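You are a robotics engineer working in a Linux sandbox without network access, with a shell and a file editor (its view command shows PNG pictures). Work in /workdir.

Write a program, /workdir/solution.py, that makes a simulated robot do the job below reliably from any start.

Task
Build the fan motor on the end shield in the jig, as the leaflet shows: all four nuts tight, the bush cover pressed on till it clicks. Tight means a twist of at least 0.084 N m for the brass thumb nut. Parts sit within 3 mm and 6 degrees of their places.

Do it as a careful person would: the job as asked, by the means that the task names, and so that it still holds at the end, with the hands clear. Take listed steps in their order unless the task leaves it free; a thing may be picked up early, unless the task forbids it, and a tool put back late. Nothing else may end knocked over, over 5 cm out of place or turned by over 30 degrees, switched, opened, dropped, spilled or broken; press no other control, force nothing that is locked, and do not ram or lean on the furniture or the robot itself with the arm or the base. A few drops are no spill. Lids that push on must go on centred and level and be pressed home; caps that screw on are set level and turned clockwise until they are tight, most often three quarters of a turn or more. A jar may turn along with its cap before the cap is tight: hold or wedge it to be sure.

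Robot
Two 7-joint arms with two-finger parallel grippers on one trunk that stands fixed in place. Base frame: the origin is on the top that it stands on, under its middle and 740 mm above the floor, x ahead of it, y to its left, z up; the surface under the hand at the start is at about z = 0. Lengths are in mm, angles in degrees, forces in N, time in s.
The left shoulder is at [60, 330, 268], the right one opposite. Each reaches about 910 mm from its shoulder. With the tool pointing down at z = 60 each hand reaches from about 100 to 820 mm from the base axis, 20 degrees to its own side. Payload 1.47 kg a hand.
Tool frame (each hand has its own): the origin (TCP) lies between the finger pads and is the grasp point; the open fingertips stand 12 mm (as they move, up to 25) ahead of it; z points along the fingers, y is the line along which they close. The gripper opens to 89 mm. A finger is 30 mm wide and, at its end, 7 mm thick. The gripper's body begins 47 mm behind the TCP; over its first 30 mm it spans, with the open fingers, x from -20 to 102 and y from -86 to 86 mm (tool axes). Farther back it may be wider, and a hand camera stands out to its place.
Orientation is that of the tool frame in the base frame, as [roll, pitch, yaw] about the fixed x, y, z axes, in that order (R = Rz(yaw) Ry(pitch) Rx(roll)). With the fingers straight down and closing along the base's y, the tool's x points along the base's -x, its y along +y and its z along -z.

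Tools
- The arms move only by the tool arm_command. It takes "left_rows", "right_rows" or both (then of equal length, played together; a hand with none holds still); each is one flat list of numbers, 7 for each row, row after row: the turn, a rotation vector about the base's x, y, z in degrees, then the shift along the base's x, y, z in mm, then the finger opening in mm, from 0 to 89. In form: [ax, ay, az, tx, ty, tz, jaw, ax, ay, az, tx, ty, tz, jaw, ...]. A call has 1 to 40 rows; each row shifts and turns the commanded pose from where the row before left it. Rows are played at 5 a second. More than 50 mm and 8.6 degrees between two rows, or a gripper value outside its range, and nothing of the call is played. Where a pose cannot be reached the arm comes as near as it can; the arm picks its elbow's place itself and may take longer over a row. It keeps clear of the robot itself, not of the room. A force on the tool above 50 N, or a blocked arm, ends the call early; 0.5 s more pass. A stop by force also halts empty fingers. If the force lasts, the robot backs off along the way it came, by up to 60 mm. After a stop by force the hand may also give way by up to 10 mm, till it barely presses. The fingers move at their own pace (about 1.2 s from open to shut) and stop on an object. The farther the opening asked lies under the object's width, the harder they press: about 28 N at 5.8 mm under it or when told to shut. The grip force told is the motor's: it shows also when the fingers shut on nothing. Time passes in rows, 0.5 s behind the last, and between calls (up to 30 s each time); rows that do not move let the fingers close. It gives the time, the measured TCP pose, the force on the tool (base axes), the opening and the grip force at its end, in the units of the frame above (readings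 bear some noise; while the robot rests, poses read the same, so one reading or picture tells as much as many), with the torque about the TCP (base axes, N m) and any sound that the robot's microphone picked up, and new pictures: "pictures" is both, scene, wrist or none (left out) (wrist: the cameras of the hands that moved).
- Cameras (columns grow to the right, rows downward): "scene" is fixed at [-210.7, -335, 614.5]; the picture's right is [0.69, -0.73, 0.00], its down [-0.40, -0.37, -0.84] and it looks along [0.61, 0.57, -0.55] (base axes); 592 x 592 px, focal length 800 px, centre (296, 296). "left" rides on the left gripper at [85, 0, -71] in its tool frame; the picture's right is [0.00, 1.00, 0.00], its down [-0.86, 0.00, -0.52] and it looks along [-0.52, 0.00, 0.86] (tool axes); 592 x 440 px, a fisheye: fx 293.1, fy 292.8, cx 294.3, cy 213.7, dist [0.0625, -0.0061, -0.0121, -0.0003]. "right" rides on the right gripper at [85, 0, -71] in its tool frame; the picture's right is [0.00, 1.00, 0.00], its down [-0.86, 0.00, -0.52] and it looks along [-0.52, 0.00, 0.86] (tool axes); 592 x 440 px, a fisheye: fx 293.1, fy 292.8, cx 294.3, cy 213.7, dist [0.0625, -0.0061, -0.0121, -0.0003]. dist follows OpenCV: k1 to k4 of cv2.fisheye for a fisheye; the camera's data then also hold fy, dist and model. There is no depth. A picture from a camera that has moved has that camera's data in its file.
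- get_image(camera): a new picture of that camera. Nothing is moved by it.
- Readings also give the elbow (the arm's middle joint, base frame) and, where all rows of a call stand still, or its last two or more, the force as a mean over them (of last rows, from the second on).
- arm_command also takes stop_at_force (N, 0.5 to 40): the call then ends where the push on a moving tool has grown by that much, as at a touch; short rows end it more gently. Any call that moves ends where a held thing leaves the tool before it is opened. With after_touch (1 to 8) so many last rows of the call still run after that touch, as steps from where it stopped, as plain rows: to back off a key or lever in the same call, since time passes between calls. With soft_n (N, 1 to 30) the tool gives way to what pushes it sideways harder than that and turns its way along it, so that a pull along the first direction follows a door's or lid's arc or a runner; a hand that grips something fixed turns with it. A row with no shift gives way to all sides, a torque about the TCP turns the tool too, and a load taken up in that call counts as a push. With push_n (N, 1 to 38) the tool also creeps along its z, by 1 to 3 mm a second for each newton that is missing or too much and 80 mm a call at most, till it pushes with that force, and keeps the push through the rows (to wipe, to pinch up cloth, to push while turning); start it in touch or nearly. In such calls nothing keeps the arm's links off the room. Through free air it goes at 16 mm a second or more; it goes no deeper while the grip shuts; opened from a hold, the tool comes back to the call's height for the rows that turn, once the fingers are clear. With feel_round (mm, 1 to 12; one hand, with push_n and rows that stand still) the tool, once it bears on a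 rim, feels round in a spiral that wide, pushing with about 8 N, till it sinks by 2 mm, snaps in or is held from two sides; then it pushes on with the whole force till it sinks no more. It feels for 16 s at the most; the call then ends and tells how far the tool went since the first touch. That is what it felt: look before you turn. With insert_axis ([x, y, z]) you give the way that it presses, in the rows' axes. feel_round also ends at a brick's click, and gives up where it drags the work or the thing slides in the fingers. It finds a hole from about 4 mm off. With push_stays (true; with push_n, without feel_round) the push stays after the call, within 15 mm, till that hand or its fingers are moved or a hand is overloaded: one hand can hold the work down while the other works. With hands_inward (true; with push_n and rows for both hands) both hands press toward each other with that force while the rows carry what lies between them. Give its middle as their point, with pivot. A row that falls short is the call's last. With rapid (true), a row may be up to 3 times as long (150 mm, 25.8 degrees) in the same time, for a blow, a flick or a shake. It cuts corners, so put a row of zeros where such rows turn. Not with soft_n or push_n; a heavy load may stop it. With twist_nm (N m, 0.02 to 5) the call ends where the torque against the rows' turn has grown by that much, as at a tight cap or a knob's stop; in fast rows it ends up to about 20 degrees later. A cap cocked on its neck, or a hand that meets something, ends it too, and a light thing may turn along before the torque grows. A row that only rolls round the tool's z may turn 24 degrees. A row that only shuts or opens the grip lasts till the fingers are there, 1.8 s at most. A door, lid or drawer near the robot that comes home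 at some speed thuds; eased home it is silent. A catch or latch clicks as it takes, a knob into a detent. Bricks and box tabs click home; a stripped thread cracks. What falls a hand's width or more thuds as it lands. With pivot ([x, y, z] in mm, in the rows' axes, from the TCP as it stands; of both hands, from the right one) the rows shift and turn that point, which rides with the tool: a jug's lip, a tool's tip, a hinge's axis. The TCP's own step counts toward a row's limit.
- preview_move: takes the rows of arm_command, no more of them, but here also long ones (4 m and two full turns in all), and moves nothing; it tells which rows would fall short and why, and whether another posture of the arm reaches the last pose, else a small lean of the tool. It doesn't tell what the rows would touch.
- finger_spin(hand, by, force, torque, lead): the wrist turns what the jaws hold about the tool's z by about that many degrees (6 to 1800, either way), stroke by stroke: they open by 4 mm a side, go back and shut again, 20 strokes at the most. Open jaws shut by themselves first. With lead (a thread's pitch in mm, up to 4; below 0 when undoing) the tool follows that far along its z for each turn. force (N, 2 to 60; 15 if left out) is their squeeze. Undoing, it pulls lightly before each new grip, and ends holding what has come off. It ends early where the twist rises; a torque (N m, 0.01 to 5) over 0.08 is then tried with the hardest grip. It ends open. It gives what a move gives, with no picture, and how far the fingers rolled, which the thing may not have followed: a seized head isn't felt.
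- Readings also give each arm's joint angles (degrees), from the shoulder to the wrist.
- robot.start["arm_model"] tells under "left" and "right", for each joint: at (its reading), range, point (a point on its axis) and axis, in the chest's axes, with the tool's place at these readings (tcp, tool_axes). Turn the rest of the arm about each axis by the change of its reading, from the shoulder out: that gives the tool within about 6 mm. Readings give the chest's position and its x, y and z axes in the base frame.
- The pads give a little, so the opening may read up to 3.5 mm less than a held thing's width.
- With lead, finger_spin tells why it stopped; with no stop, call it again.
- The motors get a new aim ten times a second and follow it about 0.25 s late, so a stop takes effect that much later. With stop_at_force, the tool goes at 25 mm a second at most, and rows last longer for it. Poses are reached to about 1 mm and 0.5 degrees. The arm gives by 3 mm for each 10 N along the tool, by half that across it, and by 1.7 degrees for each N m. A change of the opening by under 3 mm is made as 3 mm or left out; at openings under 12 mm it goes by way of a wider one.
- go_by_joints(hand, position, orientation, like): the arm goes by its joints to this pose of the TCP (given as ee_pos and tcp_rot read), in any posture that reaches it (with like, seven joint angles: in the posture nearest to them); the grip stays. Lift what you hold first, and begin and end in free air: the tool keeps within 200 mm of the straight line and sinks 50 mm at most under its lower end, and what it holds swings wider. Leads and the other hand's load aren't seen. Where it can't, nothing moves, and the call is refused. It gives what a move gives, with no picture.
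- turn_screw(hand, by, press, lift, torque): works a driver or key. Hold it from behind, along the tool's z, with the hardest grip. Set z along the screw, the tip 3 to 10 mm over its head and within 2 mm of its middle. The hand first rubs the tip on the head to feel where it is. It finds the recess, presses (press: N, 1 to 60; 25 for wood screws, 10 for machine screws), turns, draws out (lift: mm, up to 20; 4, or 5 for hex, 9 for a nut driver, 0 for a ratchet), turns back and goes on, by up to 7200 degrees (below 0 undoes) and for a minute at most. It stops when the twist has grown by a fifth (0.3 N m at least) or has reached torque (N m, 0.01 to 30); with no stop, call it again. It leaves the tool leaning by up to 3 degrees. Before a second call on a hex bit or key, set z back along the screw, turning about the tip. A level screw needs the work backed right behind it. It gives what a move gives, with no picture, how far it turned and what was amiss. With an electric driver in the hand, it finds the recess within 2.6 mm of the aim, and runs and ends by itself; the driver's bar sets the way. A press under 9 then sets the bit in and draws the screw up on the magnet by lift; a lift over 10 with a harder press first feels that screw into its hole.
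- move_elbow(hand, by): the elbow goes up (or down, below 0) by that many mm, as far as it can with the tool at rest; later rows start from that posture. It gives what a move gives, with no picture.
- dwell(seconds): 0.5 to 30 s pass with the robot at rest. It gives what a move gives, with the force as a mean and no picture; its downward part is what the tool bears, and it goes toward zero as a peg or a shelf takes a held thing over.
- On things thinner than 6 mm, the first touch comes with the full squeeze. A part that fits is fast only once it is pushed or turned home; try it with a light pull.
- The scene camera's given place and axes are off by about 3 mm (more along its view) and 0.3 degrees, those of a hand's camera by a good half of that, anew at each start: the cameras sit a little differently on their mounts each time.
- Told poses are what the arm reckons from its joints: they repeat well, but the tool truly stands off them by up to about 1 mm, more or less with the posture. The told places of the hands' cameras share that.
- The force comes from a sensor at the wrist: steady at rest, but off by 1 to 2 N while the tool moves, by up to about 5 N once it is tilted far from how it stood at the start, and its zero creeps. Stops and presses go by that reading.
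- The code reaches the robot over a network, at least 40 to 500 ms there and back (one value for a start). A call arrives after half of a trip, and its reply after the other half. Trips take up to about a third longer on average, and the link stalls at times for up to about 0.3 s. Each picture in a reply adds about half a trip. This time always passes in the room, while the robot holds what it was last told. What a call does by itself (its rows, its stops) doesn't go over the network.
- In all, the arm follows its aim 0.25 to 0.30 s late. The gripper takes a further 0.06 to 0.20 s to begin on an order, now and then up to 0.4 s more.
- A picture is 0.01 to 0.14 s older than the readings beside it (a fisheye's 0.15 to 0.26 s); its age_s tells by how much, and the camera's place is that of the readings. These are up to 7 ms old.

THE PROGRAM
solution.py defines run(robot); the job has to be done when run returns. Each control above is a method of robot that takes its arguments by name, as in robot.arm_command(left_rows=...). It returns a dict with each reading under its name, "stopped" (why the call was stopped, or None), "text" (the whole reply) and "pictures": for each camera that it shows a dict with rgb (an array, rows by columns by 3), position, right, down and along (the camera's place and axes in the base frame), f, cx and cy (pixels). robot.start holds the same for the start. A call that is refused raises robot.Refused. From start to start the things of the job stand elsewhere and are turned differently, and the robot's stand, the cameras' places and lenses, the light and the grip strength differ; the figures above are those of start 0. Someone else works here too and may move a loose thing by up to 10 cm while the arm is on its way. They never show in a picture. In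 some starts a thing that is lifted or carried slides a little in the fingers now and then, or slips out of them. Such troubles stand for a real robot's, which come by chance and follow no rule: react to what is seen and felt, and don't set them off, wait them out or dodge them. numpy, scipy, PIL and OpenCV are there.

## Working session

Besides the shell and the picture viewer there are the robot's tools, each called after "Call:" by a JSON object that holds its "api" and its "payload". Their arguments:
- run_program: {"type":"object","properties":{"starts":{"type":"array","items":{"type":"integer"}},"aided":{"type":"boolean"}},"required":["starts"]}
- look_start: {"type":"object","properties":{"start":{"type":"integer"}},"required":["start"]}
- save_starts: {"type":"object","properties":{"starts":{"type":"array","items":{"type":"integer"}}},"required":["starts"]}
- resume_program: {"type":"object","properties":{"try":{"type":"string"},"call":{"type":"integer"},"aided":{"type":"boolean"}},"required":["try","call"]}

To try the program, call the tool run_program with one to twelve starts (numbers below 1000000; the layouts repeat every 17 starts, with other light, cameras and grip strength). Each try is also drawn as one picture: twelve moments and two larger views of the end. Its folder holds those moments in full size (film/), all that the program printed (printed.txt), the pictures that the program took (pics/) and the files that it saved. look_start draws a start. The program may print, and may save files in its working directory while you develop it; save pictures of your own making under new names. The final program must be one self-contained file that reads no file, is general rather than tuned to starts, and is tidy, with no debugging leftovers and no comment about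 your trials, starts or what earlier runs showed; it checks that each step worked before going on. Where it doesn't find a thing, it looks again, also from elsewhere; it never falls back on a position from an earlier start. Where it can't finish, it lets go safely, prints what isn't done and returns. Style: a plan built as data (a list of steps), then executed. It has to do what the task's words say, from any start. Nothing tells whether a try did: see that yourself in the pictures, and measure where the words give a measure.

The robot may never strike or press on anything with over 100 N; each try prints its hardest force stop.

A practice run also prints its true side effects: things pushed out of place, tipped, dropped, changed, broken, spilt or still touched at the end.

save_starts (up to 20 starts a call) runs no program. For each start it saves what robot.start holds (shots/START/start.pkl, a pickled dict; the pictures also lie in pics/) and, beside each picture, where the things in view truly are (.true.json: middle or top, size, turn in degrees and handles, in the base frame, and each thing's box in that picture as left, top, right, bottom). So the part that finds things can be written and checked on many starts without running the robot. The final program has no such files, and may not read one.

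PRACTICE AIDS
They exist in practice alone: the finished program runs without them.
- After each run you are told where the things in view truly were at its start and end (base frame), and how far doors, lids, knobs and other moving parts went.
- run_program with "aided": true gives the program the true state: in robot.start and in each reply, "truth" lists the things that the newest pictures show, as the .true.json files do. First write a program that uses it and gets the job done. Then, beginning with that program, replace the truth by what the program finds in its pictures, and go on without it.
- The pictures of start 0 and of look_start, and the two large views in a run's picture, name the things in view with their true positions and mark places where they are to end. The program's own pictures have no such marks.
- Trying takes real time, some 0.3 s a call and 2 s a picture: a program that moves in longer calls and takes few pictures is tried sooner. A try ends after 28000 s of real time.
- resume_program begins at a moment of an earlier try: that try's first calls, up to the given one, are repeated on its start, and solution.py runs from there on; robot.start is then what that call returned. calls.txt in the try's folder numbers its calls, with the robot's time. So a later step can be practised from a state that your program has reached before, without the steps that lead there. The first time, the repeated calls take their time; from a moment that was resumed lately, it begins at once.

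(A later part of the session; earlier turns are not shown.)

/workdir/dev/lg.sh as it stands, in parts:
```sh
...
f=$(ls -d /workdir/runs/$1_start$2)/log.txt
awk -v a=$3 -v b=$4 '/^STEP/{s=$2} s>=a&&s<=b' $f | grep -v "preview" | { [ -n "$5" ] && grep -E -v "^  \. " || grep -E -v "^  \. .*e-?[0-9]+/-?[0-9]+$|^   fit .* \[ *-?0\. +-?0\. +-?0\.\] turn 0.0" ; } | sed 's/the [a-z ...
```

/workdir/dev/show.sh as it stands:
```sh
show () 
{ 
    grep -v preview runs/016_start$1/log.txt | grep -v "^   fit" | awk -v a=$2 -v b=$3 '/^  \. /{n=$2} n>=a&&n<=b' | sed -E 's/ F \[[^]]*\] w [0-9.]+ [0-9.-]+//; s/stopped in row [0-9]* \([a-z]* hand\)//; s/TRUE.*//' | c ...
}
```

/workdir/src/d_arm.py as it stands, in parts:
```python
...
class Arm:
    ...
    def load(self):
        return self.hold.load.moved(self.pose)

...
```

```bash
cd /workdir; grep -h -B1 "go_by_joints" runs/016_start{4,52,56}/log.txt | grep -v "^--" | sed -E 's/ F \[[^]]*\] w [0-9.]+ [0-9.-]+//' | cut -c1-150 | head -24; head -c 900 runs/016_start4/calls.txt; python3 - <<'EOF'
import pickle, numpy as np
np.set_printoptions(precision=2,suppress=True,linewidth=200)
s=pickle.load(open('/workdir/shots/0/start.pkl','rb'))
for h in ('left','right'):
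    m=s['arm_model'][h]
    for k,v in m.items(): print(h,k,np.round(v,2).tolist())
EOF
```

```text
  . 1 1s r 1r j88 [387.6 -50.7 346.7] e-4/-4
  . 2 5s r go_by_joints [ 321.1 -260.3  340. ] e0/1
  . 3 6s l 1r j88 [371.8 275.  345.5] e-31/123
  . 4 10s l go_by_joints [320.5 260.5 339.8] e1/-4
  . 305 550s l 18r j70 [190.5 554.8 339.5] e-26/151
  . 306 552s l go_by_joints [189.8 555.  340.4] e-1/6
  . 339 609s r 15r j64 [ 310.6 -261.3  340. ] e152/-170
  . 340 614s r go_by_joints [ 311.2 -262.9  340.2] e0/0
  . 466 1122s l 12r j20 [190.4 555.2 340. ] e-162/-99
  . 467 1129s l go_by_joints [190.  554.8 339.8] e-1/7
  . 498 1182s r 16r j25 [ 311.8 -263.4  339.8] e-33/-203
  . 499 1184s r go_by_joints [ 311.4 -262.2  340.1] e0/1
  . 1 1s r 4r j88 [ 549.1 -330.2  344.7] e96/-123
  . 2 5s r go_by_joints [ 320.7 -259.9  340. ] e0/1
  . 3 6s l 1r j88 [365.  142.2 345.5] e-14/35
  . 4 10s l go_by_joints [321.  260.4 340.4] e1/-4
  . 184 303s r 19r j64 [ 189.5 -555.1  340.2] e-27/-158
  . 185 305s r go_by_joints [ 190.  -555.4  339.3] e-1/-6
  . 336 535s r 20r j64 [ 189.7 -555.1  340.2] e143/-267
  . 337 539s r go_by_joints [ 189.8 -554.9  340.6] e-1/-6
  . 461 982s r 19r j20 [ 191.1 -554.8  340.7] e-28/-166
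  . 462 985s r go_by_joints [ 189.7 -554.6  340.5] e-1/-6
  . 567 1273s l 14r j25 [284.4 460.8 340.2] e148/205 hardest press of base, trunk or arm so far: 54 N stops so far: 1
  . 568 1277s l go_by_joints [284.9 459.8 340.6] e-0/3 hardest press of base, trunk or arm so far: 54 N stops so far: 1
1 0.9 s arm_command
2 4.7 s go_by_joints
3 5.8 s arm_command
4 9.7 s go_by_joints
5 12.0 s arm_command
6 13.2 s arm_command
7 15.7 s arm_command
8 16.9 s arm_command
9 19.4 s arm_command
10 20.7 s arm_command
11 23.9 s arm_command
12 25.9 s arm_command
13 31.2 s preview_move
14 35.3 s arm_command
15 35.6 s preview_move
16 37.3 s arm_command
17 37.6 s preview_move
18 39.2 s move_elbow
19 39.5 s preview_move
20 41.7 s arm_command
21 43.0 s arm_command
22 43.5 s preview_move
23 43.9 s preview_move
24 49.1 s arm_command
25 50.4 s arm_command
26 50.9 s preview_move
27 51.3 s preview_move
28 54.5 s arm_command
29 56.6 s arm_command
30 57.1 s preview_move
31 58.6 s move_elbow
32 58.9 s preview_move
33 62.4 s arm_command
34 63.6 s arm_command
35 65.3 s move_elbow
36 65.7 s preview_move
37 69.1 s arm_command
38 69.4 s preview_move
39 69.9 s preview_move
40 73.7 s arm_command
41 75.0 s arm_commandleft at [-31.13, -18.9, 4.3, 122.67, 1.44, 76.16, 152.62]
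left range [[-175.0, 175.0], [-116.0, 118.0], [-175.0, 175.0], [-3.0, 181.0], [-175.0, 175.0], [-95.0, 178.0], [-175.0, 175.0]]
left point [[60.0, 330.0, 0.0], [60.0, 330.0, 0.0], [-21.2, 280.9, 277.2], [23.2, 303.2, 294.2], [335.8, 463.1, 287.6], [335.8, 463.1, 287.6], [403.3, 498.0, 190.7]]
left axis [[0.0, 0.0, -1.0], [-0.52, 0.86, 0.0], [0.28, 0.17, -0.95], [-0.45, 0.89, 0.02], [-0.86, -0.45, 0.24], [-0.46, 0.89, -0.0], [-0.0, -0.0, 1.0]]Traceback (most recent call last):
  File "<stdin>", line 6, in <module>
    return _wrapfunc(a, 'round', decimals=decimals, out=out)
    return _wrapit(obj, method, *args, **kwds)
    result = getattr(arr, method)(*args, **kwds)
numpy._core._exceptions._UFuncOutputCastingError: Cannot cast ufunc 'multiply' output from dtype('float64') to dtype('bool') with casting rule 'same_kind'
```

```bash
cd /workdir; . dev/show.sh; grep -n "^STEP\|TROUBLE" runs/016_start6/log.txt | tail -12 | head -5; awk '/^STEP 11/{c++} c==1' runs/016_start6/log.txt | sed -E 's/ F \[[^]]*\] w [0-9.]+ [0-9.-]+//; s/row [0-9, ]*\(/(/' | cut -c1-210 | head -24;  awk '/^STEP 11/{c++} c==1' runs/016_start65/log.txt | sed -E 's/ F \[[^]]*\] w [0-9.]+ [0-9.-]+//; s/row [0-9, ]*\(/(/' | cut -c1-210 | head -14
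```

```text
574:STEP 11 nut call 648 t 1358 real 2562
607: TROUBLE fit the nut is out of reach
608:STEP 11 nut call 712 t 1358 real 2605
641: TROUBLE fit the nut is out of reach
642:STEP 11 nut call 776 t 1358 real 2654
STEP 11 nut call 509 t 1340 real 2455
  . 510 preview r ["right hand would fall short: (row 20: the arm would meet the robot's body; short by 7.0 mm and 0.0 degrees; no clear posture reaches the last pose from here)"]
  . 512 preview r ["right hand would fall short: (row 18: the arm would meet the robot's body; short by 11.0 mm and 0.0 degrees; another posture of the arm reaches the last pose)"]
  . 514 preview r ["right hand would fall short: (row 18: the arm would meet the robot's body; short by 11.0 mm and 0.0 degrees; another posture of the arm reaches the last pose)"]
  . 516 preview r ["right hand would fall short: (row 18: the arm would meet the robot's body; short by 11.0 mm and 0.0 degrees; another posture of the arm reaches the last pose)"]
  . 518 preview r ["right hand would fall short: (row 18: the arm would meet the robot's body; short by 11.0 mm and 0.0 degrees; another posture of the arm reaches the last pose)"]
  . 520 preview r ["right hand would fall short: (row 18: the arm would meet the robot's body; short by 11.0 mm and 0.0 degrees; another posture of the arm reaches the last pose)"]
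  . 522 preview r ["right hand would fall short: (row 18: the arm would meet the robot's body; short by 11.0 mm and 0.0 degrees; another posture of the arm reaches the last pose)"]
  . 524 preview r ["right hand would fall short: (row 18: the arm would meet the robot's body; short by 11.0 mm and 0.0 degrees; another posture of the arm reaches the last pose)"]
  . 526 preview r ["right hand would fall short: (row 18: the arm would meet the robot's body; short by 11.0 mm and 0.0 degrees; another posture of the arm reaches the last pose)"]
  . 528 preview r ["right hand would fall short: (row 18: the arm would meet the robot's body; short by 11.0 mm and 0.0 degrees; another posture of the arm reaches the last pose)"]
  . 530 preview r ["right hand would fall short: (row 18: the arm would meet the robot's body; short by 11.0 mm and 0.0 degrees; another posture of the arm reaches the last pose)"]
  . 532 preview r ["right hand would fall short: (row 18: the arm would meet the robot's body; short by 11.0 mm and 0.0 degrees; another posture of the arm reaches the last pose)"]
  . 534 preview r ["right hand would fall short: (row 18: the arm would meet the robot's body; short by 11.0 mm and 0.0 degrees; another posture of the arm reaches the last pose)"]
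  . 536 preview r ["right hand would fall short: (row 18: the arm would meet the robot's body; short by 11.0 mm and 0.0 degrees; another posture of the arm reaches the last pose)"]
  . 538 preview r ["right hand would fall short: (row 18: the arm would meet the robot's body; short by 11.0 mm and 0.0 degrees; another posture of the arm reaches the last pose)"]
  . 540 preview r ["right hand would fall short: (row 18: the arm would meet the robot's body; short by 11.0 mm and 0.0 degrees; another posture of the arm reaches the last pose)"]
  . 542 preview r ["right hand would fall short: (row 18: the arm would meet the robot's body; short by 11.0 mm and 0.0 degrees; another posture of the arm reaches the last pose)"]
  . 544 1356s r 22r j20 [ 188.4 -555.2  339.7] e-26/-155
  . 545 1358s r go_by_joints [ 190.6 -555.3  339.9] e-1/-6
  . 546 preview l ['left hand would fall short: (row 12: the arm would meet the other arm; short by 8.0 mm and 0.0 degrees; no clear posture reaches the last pose from here)']
  . 547 preview r ["right hand would fall short: (row 19: the arm would meet the robot's body; short by 5.0 mm and 0.0 degrees; no clear posture reaches the last pose from here)"]
  . 548 preview l ["left hand would fall short: (row 14: the arm would meet the robot's body; short by 4.0 mm and 0.0 degrees; no clear posture reaches the last pose from here)"]
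  . 549 preview l ["left hand would fall short: (row 14: the arm would meet the robot's body; short by 4.0 mm and 0.0 degrees; no clear posture reaches the last pose from here)"]
STEP 11 nut call 476 t 1208 real 2299
  . 478 preview l ["left hand would fall short: (row 18: the arm would meet the robot's body; short by 8.0 mm and 0.0 degrees; another posture of the arm reaches the last pose)"]
  . 480 preview l ["left hand would fall short: (row 18: the arm would meet the robot's body; short by 8.0 mm and 0.0 degrees; another posture of the arm reaches the last pose)"]
  . 482 preview l ["left hand would fall short: (row 18: the arm would meet the robot's body; short by 8.0 mm and 0.0 degrees; another posture of the arm reaches the last pose)"]
  . 484 preview l ["left hand would fall short: (row 18: the arm would meet the robot's body; short by 8.0 mm and 0.0 degrees; another posture of the arm reaches the last pose)"]
  . 486 1214s l 16r j21 [190.1 554.4 340.2] e-23/134 hardest press of base, trunk or arm so far: 73 N stops so far: 1
  . 488 preview r ["right hand would fall short: (row 18: the arm would meet the robot's body; short by 7.0 mm and 0.0 degrees; another posture of the arm reaches the last pose)"]
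  . 490 preview r ["right hand would fall short: (row 18: the arm would meet the robot's body; short by 7.0 mm and 0.0 degrees; another posture of the arm reaches the last pose)"]
  . 492 preview r ["right hand would fall short: (row 18: the arm would meet the robot's body; short by 7.0 mm and 0.0 degrees; another posture of the arm reaches the last pose)"]
  . 494 preview r ["right hand would fall short: (row 18: the arm would meet the robot's body; short by 7.0 mm and 0.0 degrees; another posture of the arm reaches the last pose)"]
  . 496 preview l ["left hand would fall short: (row 18: the arm would meet the robot's body; short by 8.0 mm and 0.0 degrees; another posture of the arm reaches the last pose)"]
  . 498 preview l ["left hand would fall short: (row 18: the arm would meet the robot's body; short by 8.0 mm and 0.0 degrees; another posture of the arm reaches the last pose)"]
  . 500 preview l ["left hand would fall short: (row 18: the arm would meet the robot's body; short by 8.0 mm and 0.0 degrees; another posture of the arm reaches the last pose)"]
  . 502 preview l ["left hand would fall short: (row 18: the arm would meet the robot's body; short by 8.0 mm and 0.0 degrees; another posture of the arm reaches the last pose)"]
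```

```bash
cd /workdir; for s in 4 6 52; do echo "== $s"; grep -B400 -m1 "no clear way" runs/016_start$s/log.txt | grep -v "^   fit" | sed -E 's/ F \[[^]]*\] w [0-9.]+ [0-9.-]+//; s/row [0-9, ]*\(/(/; s/TRUE.*//; s/hand would fall short://; s/of the arm reaches the last pose//;s/it does with.*//' | awk '/preview/{p++; if(p>4) next} !/preview/{p=0} {print}' | tail -11 | cut -c1-170; done
```

```text
== 4
 INSPECT nut@[233.5 227.8   6.3] ax[0.92, -0.4, 0.0] yaw-23 -> nut@[234.9 226.7   6.3] ax[0.93, -0.37, 0.0] yaw-21 score 0.60 
 TAKE r use nut@[234.9 226.7   6.3] ax[0.93, -0.37, 0.0] yaw-21 [ 74. 584.  27.  85.  -0.] > [-27. 520.  28.  91.  68.]
  . 483 1146s r 1r j25 [225.  230.8  67.3] e4/-9
  . 484 1149s r 11r j25 stop_at=5 [223.5 230.8  26.9] e4/-10
  . 485 1150s r 1r j25 [224.4 231.   27.3] e4/-10
  . 486 1151s r 2r j25 picture=wrist [224.6 231.   27.3] e4/-10
 OPEN_END 0.12 true False
  . 487 1153s r 1r j0 [224.6 231.   27.3] e4/-10
  . 488 1154s r 3r j0 [224.6 231.   27.3] e4/-10
  . 489 1156s r 6r j0 [224.2 231.3  67.8] e5/-10
 TROUBLE fit the right arm has no clear way
== 6
  . 444 1092s r 11r j25 stop_at=5 [157.5 184.3  27.3] e25/-57
  . 445 1094s r 2r j25 picture=wrist [157.5 184.4  27.6] e25/-57
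 OPEN_END 0.08 true False
  . 446 1095s r 1r j0 [157.5 184.4  27.5] e25/-57
  . 447 1097s r 3r j0 [157.5 184.4  27.5] e25/-57
  . 448 1099s r 6r j0 [157.8 184.5  67.5] e28/-52
  . 449 preview r ['right  (row 3: the arm would meet the other arm; short by 11.0 mm and 0.0 degrees; another posture )']
  . 450 preview r ['right  (row 3: the arm would meet the other arm; short by 26.0 mm and 0.0 degrees; another posture )']
  . 451 preview r ['right  (row 3: the arm would meet the other arm; short by 11.0 mm and 0.0 degrees; another posture )']
  . 452 preview r ['right  (row 3: the arm would meet the other arm; short by 26.0 mm and 0.0 degrees; another posture )']
 TROUBLE fit the right arm has no clear way
== 52
  . 476 1002s l 1r j25 [ 236.4 -342.6   27.2] e49/75
  . 477 1003s l 1r j25 [ 237.3 -343.4   27.1] e49/72
  . 478 1004s l 2r j25 picture=wrist [ 237.4 -343.2   27. ] e49/72
 OPEN_END 0.04 true False
  . 479 1006s l 1r j0 [ 237.4 -343.2   27. ] e49/72
  . 480 1007s l 3r j0 [ 237.4 -343.2   27. ] e49/72
  . 481 1009s l 6r j0 [ 236.1 -343.    68.1] e53/74
  . 482 preview l ['left  (row 4: the arm would meet the other arm; short by 26.0 m']
  . 483 preview l ['left  (row 2: the arm would meet the other arm; short by ']
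  . 484 preview l ['left  (row 2: the arm would meet the other arm; short by ']
 TROUBLE fit the left arm has no clear way
```

```bash
cd /workdir; . dev/show.sh; grep -n "TROUBLE" runs/016_start64/log.txt | head -3;  grep -v preview runs/016_start64/log.txt | grep -v "^   fit" | sed -E 's/stopped in row [0-9]* \([a-z]* hand\)//; s/ e-?[0-9]+\/-?[0-9]+//' | awk '/TROUBLE/{c++} c<2{a[NR]=$0} c==2&&!d{d=1; for(i=NR-34;i<NR;i++) print a[i]; print}' | grep -v " 1r j25 \[" | cut -c1-200
```

```text
300: TROUBLE fit the fingers did not close on the nut
401: TROUBLE fit the nut is not in the fingers
642: TROUBLE fit the nut is not to be seen
  . 375 756s r 6r j25 [ 291.8 -282.7   67.4] F [-0.2  0.7  0. ] w 24.9 0.1 head pan, tilt: [-0.6, 64.3]
  . 381 761s r 17r j25 [222.3 126.4  67.5] F [-0.1  0.2  0.1] w 24.9 0.0 head pan, tilt: [-0.6, 64.3]
  . 382 762s r 2r j25 picture=wrist [222.8 126.   67.8] F [-0.2  0.3  0.4] w 24.9 0.0 head pan, tilt: [-0.6, 64.3]
 INSPECT nut@[219.5 115.3   6.3] ax[-0.34, -0.94, 0.0] yaw-110 -> None score 0.08 TRUE [144.0, 87.0, 7.0] yaw -138.0 tilt 90 z [-3.0, 16.0]
  . 386 767s r 16r j25 [ 270.9 -273.1   66.9] F [-0.1  0.6  0.2] w 24.9 0.0 head pan, tilt: [-0.6, 64.3]
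  . 387 768s r 2r j25 picture=wrist [ 271.2 -273.    67. ] F [0.  0.7 0.2] w 24.9 0.0 head pan, tilt: [-0.6, 64.3]
 INSPECT nut@[ 280.9 -277.6    6.3] ax[-0.87, 0.49, 0.0] yaw151 -> nut@[ 282.7 -278.6    6.3] ax[-0.88, 0.48, 0.0] yaw151 score 0.32 TRUE [281.0, -278.0, 7.0] yaw -30.0 tilt 90 z [0.0, 13.0]
 TAKE r use nut@[ 282.7 -278.6    6.3] ax[-0.88, 0.48, 0.0] yaw151 [ 15. 221.  27. 136.  -0.] > [-11. 394.  28.  61.  68.]
  . 392 773s r 11r j25 stop_at=5 [ 273.1 -274.5   27.5] F [-0.2  0.6  0.4] w 24.9 0.0 head pan, tilt: [-0.6, 64.3]
  . 396 777s r 1r j0 [ 273.4 -273.2   27.1] F [0.  0.3 0.4] w 12.8 27.9 head pan, tilt: [-0.6, 64.3]
  . 397 778s r 3r j0 [ 273.4 -273.2   27.1] F [-0.2  0.3  0.2] w 12.8 27.7 head pan, tilt: [-0.6, 64.3]
  . 398 780s r 6r j0 [ 273.  -273.6   67.9] F [-0.3  0.3  0.3] w 12.8 27.9 head pan, tilt: [-0.6, 64.3]
  . 400 785s r 21r j0 [ 447.4 -408.4   58.3] F [ 0.  -0.2  0.1] w 12.8 27.7 head pan, tilt: [-0.6, 64.3]
  . 401 787s r 5r j0 stop_at=4 [ 445.5 -408.    35.3] F [ 0.5 -0.1  0. ] w 12.8 27.6 head pan, tilt: [-0.6, 64.3]
  . 402 791s r 15r j0 stop_at=2 [ 446.6 -408.2   26.9] F [-0.3  0.5  0.7] w 12.8 27.9 head pan, tilt: [-0.6, 64.3] TOUCH
  . 404 794s r 6r j25 [ 446.3 -408.2   71.8] F [-0.1  0.4  0.3] w 24.9 0.0 head pan, tilt: [-0.6, 64.3]
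  . 408 798s r 16r j25 [ 456.5 -396.4   71.7] F [0.  0.4 0.3] w 24.9 0.0 head pan, tilt: [-0.6, 64.3]
  . 409 799s r 2r j25 picture=wrist [ 456.6 -396.5   71.7] F [0.  0.4 0. ] w 24.9 0.1 head pan, tilt: [-0.6, 64.3]
 INSPECT nut@[ 456.3 -396.5    8.5] ax[0.0, -0.0, 1.0] yaw50 -> nut@[ 454.2 -400.1    8.5] ax[0.0, -0.0, 1.0] yaw50 score 0.58 TRUE [454.0, -400.0, 9.0] yaw -129.0 tilt 0 z [0.0, 17.0]
 TAKE r use nut@[ 454.2 -400.1    8.5] ax[0.0, -0.0, 1.0] yaw50 [-10. 400.  32.   0.   0.] > [ 60. 424. 116.  30.   0.]
  . 414 804s r 11r j25 stop_at=5 [ 454.5 -399.8   31.8] F [0.  0.7 0.4] w 24.9 0.1 head pan, tilt: [-0.6, 64.3]
  . 418 808s r 1r j0 [ 454.4 -399.8   32.1] F [-0.3  0.6  0.3] w 12.8 28.4 head pan, tilt: [-0.6, 64.3]
  . 419 810s r 3r j0 [ 454.4 -399.8   32.1] F [-0.2  0.5  0.2] w 12.8 27.8 head pan, tilt: [-0.6, 64.3]
  . 420 811s r 5r j0 [ 453.7 -400.6   72.1] F [-0.2  0.5  0. ] w 12.8 28.0 head pan, tilt: [-0.6, 64.3]
  . 422 816s r 18r j0 [274.   20.3 210.8] F [-0.1  0.4  0.2] w 0.0 22.4 head pan, tilt: [-0.6, 64.3] heard: thud : the held thing left the tool; the commanded pose is now the measured one
 TROUBLE fit the nut is not in the fingers
```

```bash
cd /workdir; for s in 56 58 59 61; do echo "== $s"; grep -v preview runs/016_start$s/log.txt | grep -v "^   fit" | sed -E 's/stopped in row [0-9]* \([a-z]* hand\)//; s/ e-?[0-9]+\/-?[0-9]+//; s/hardest press.*//' | grep -B8 -E "TROUBLE.*(did not close)" | grep -E "INSPECT|TROUBLE| 3r | 1r j[0-9] " | cut -c1-220; done; grep -B30 "not clearly seen" runs/016_start59/log.txt | grep INSPECT | cut -c1-220
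```

```text
== 56
  . 99 181s l 1r j0 [626.2 440.9  31.4] F [ 0.5  0.  -0.1] w 0.0 22.2
  . 100 183s l 3r j0 [626.2 440.9  31.4] F [0.3 0.1 0. ] w 0.0 22.9
 TROUBLE fit the fingers did not close on the bush
  . 711 1655s l 3r j25 [607.7 295.7  44.7] F [ 0.   0.6 -0.2] w 30.0 1.3 
 TROUBLE fit the fingers did not close on the felt ring
== 58
  . 145 234s l 3r j25 [419.1 383.5  44.6] F [-0.1  0.   0.2] w 27.1 0.1
 TROUBLE fit the fingers did not close on the felt ring
== 59
  . 199 324s l 1r j0 [309.4 360.7  34.9] F [-0.2  0.1  0.2] w 0.0 19.9
  . 200 325s l 3r j0 [309.4 360.7  34.9] F [0.3 0.3 0.3] w 0.0 20.1
 TROUBLE fit the fingers did not close on the stator
== 61
 INSPECT felt ring@[569.  259.7  23. ] ax[0.0, 0.0, 1.0] yaw-45 -> felt ring@[568.2 257.3  23. ] ax[0.0, 0.0, 1.0] yaw-45 score 0.78 TRUE [568.0, 258.0, 23.0] yaw -135.0 tilt 0 z [20.0, 26.0]
 INSPECT felt ring@[568.2 257.3  23. ] ax[0.0, 0.0, 1.0] yaw-45 -> felt ring@[568.8 257.3  23. ] ax[0.0, 0.0, 1.0] yaw-45 score 0.86 TRUE [568.0, 258.0, 23.0] yaw -135.0 tilt 0 z [20.0, 26.0]
 INSPECT felt ring@[568.8 257.3  23. ] ax[0.0, 0.0, 1.0] yaw-45 -> felt ring@[567.9 257.6  23. ] ax[0.0, 0.0, 1.0] yaw-45 score 0.82 TRUE [568.0, 258.0, 23.0] yaw -135.0 tilt 0 z [20.0, 26.0]
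 INSPECT felt ring@[567.9 257.6  23. ] ax[0.0, 0.0, 1.0] yaw-45 -> felt ring@[568.9 257.4  23. ] ax[0.0, 0.0, 1.0] yaw-45 score 0.81 TRUE [568.0, 258.0, 23.0] yaw -135.0 tilt 0 z [20.0, 26.0]
 INSPECT felt ring@[568.9 257.4  23. ] ax[0.0, 0.0, 1.0] yaw-45 -> felt ring@[567.8 257.4  23. ] ax[0.0, 0.0, 1.0] yaw-45 score 0.77 TRUE [568.0, 258.0, 23.0] yaw -135.0 tilt 0 z [20.0, 26.0]
 INSPECT felt ring@[567.8 257.4  23. ] ax[0.0, 0.0, 1.0] yaw-45 -> felt ring@[568.7 257.7  23. ] ax[0.0, 0.0, 1.0] yaw-45 score 0.84 TRUE [568.0, 258.0, 23.0] yaw -135.0 tilt 0 z [20.0, 26.0]
```

```bash
cd /workdir; for f in runs/016_start*/log.txt; do grep -v preview $f | awk '/TAKE.*felt/{on=1;n=0;printf "\n"} on&&/ j2[0-9] /{for(i=1;i<=NF;i++) if($i=="w") printf "%s/%s ", $(i+1), $(i+2); if(++n==4) on=0}'; done | paste - - | grep -v "^\s*$"; grep -B6 -m1 "did not close on the felt" runs/016_start56/log.txt | cut -c1-140;  grep -B6 -m1 "did not close on the felt" runs/016_start58/log.txt | cut -c1-140
```

```text
	24.5/10.2 26.8/2.9 25.2/1.5 25.2/2.0 
25.2/2.7 25.2/2.7 25.2/2.1 25.2/2.3 	30.0/1.2 25.2/2.7 25.2/2.2 25.2/2.5 
27.3/0.9 25.2/2.0 24.9/1.6 25.2/2.0 	24.9/2.9 24.3/2.3 24.3/2.4 24.3/2.3 
25.2/2.0 24.7/1.5 24.7/1.6 24.7/2.0 	23.5/15.0 30.0/1.3 
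25.2/1.5 25.2/2.3 24.7/1.3 24.7/1.2 	33.1/1.0 27.1/0.1 
25.3/2.1 24.8/2.8 25.3/2.2 25.3/2.6 	28.1/1.0 25.3/1.6 25.3/2.6 25.3/2.6 
24.4/2.3 24.4/2.0 24.4/2.1 24.4/2.2 	24.4/3.0 24.4/2.7 24.4/2.7 24.4/3.1 
25.3/1.8 25.3/2.2 24.9/1.0 24.9/1.3 	24.8/2.8 24.8/2.5 24.8/3.3 24.8/3.4 
25.6/3.2 24.8/1.8 24.8/1.9 24.8/1.4 	25.5/1.9 25.2/1.9 25.2/2.0 25.2/1.3 
24.0/12.5 26.1/3.9 25.2/2.4 25.2/2.4 	27.3/1.5 25.3/2.0 25.3/1.8 25.3/1.9 
25.2/2.8 25.2/2.5 25.2/2.6 25.2/2.9 	
  . 708 1652s l 1r j39 [607.4 297.5  44.2] F [-0.3  0.7 -0.4] w 38.9 0.2 e-6/-13 hardest press of base, trunk or arm so far: 35 N stops so f
  . 709 1653s l 1r j39 [607.5 296.5  44.3] F [-0.4  0.5 -0.2] w 38.9 0.0 e-6/-13 hardest press of base, trunk or arm so far: 35 N stops so f
  . 710 1654s l 1r j25 [607.7 296.7  45.3] F [-1.7  0.8  2.5] w 23.5 15.0 e-6/-13 hardest press of base, trunk or arm so far: 35 N stops so 
  . 711 1655s l 3r j25 [607.7 295.7  44.7] F [ 0.   0.6 -0.2] w 30.0 1.3 e-6/-13 hardest press of base, trunk or arm so far: 35 N stops so f
  . 712 1656s l 1r j39 [607.8 295.6  44.7] F [-0.2  0.4 -0.6] w 38.4 0.1 e-6/-13 hardest press of base, trunk or arm so far: 35 N stops so f
  . 713 1658s l 5r j39 [606.8 296.9  80.3] F [-0.4  0.6 -0.2] w 38.4 0.0 e-6/-13 hardest press of base, trunk or arm so far: 35 N stops so f
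 TROUBLE fit the fingers did not close on the felt ring
  . 142 229s l 1r j39 [420.5 383.2  44.6] F [-0.1  0.2  0.1] w 38.9 0.0 e8/1
  . 143 230s l 1r j39 [419.  383.5  44.4] F [-0.1  0.1  0.4] w 38.9 0.1 e8/1
  . 144 232s l 1r j25 [419.1 383.5  44.5] F [0.  0.  0.3] w 33.1 1.0 e8/1 stopped in row 1 (left hand): the held thing left the tool; the co
  . 145 234s l 3r j25 [419.1 383.5  44.6] F [-0.1  0.   0.2] w 27.1 0.1 e8/1
  . 146 235s l 1r j39 [419.1 383.5  44.5] F [-0.1  0.   0.4] w 39.1 0.0 e8/1
  . 147 237s l 5r j39 [419.6 383.2  81.8] F [0.  0.2 0. ] w 39.1 0.1 e8/-4
 TROUBLE fit the fingers did not close on the felt ring
```

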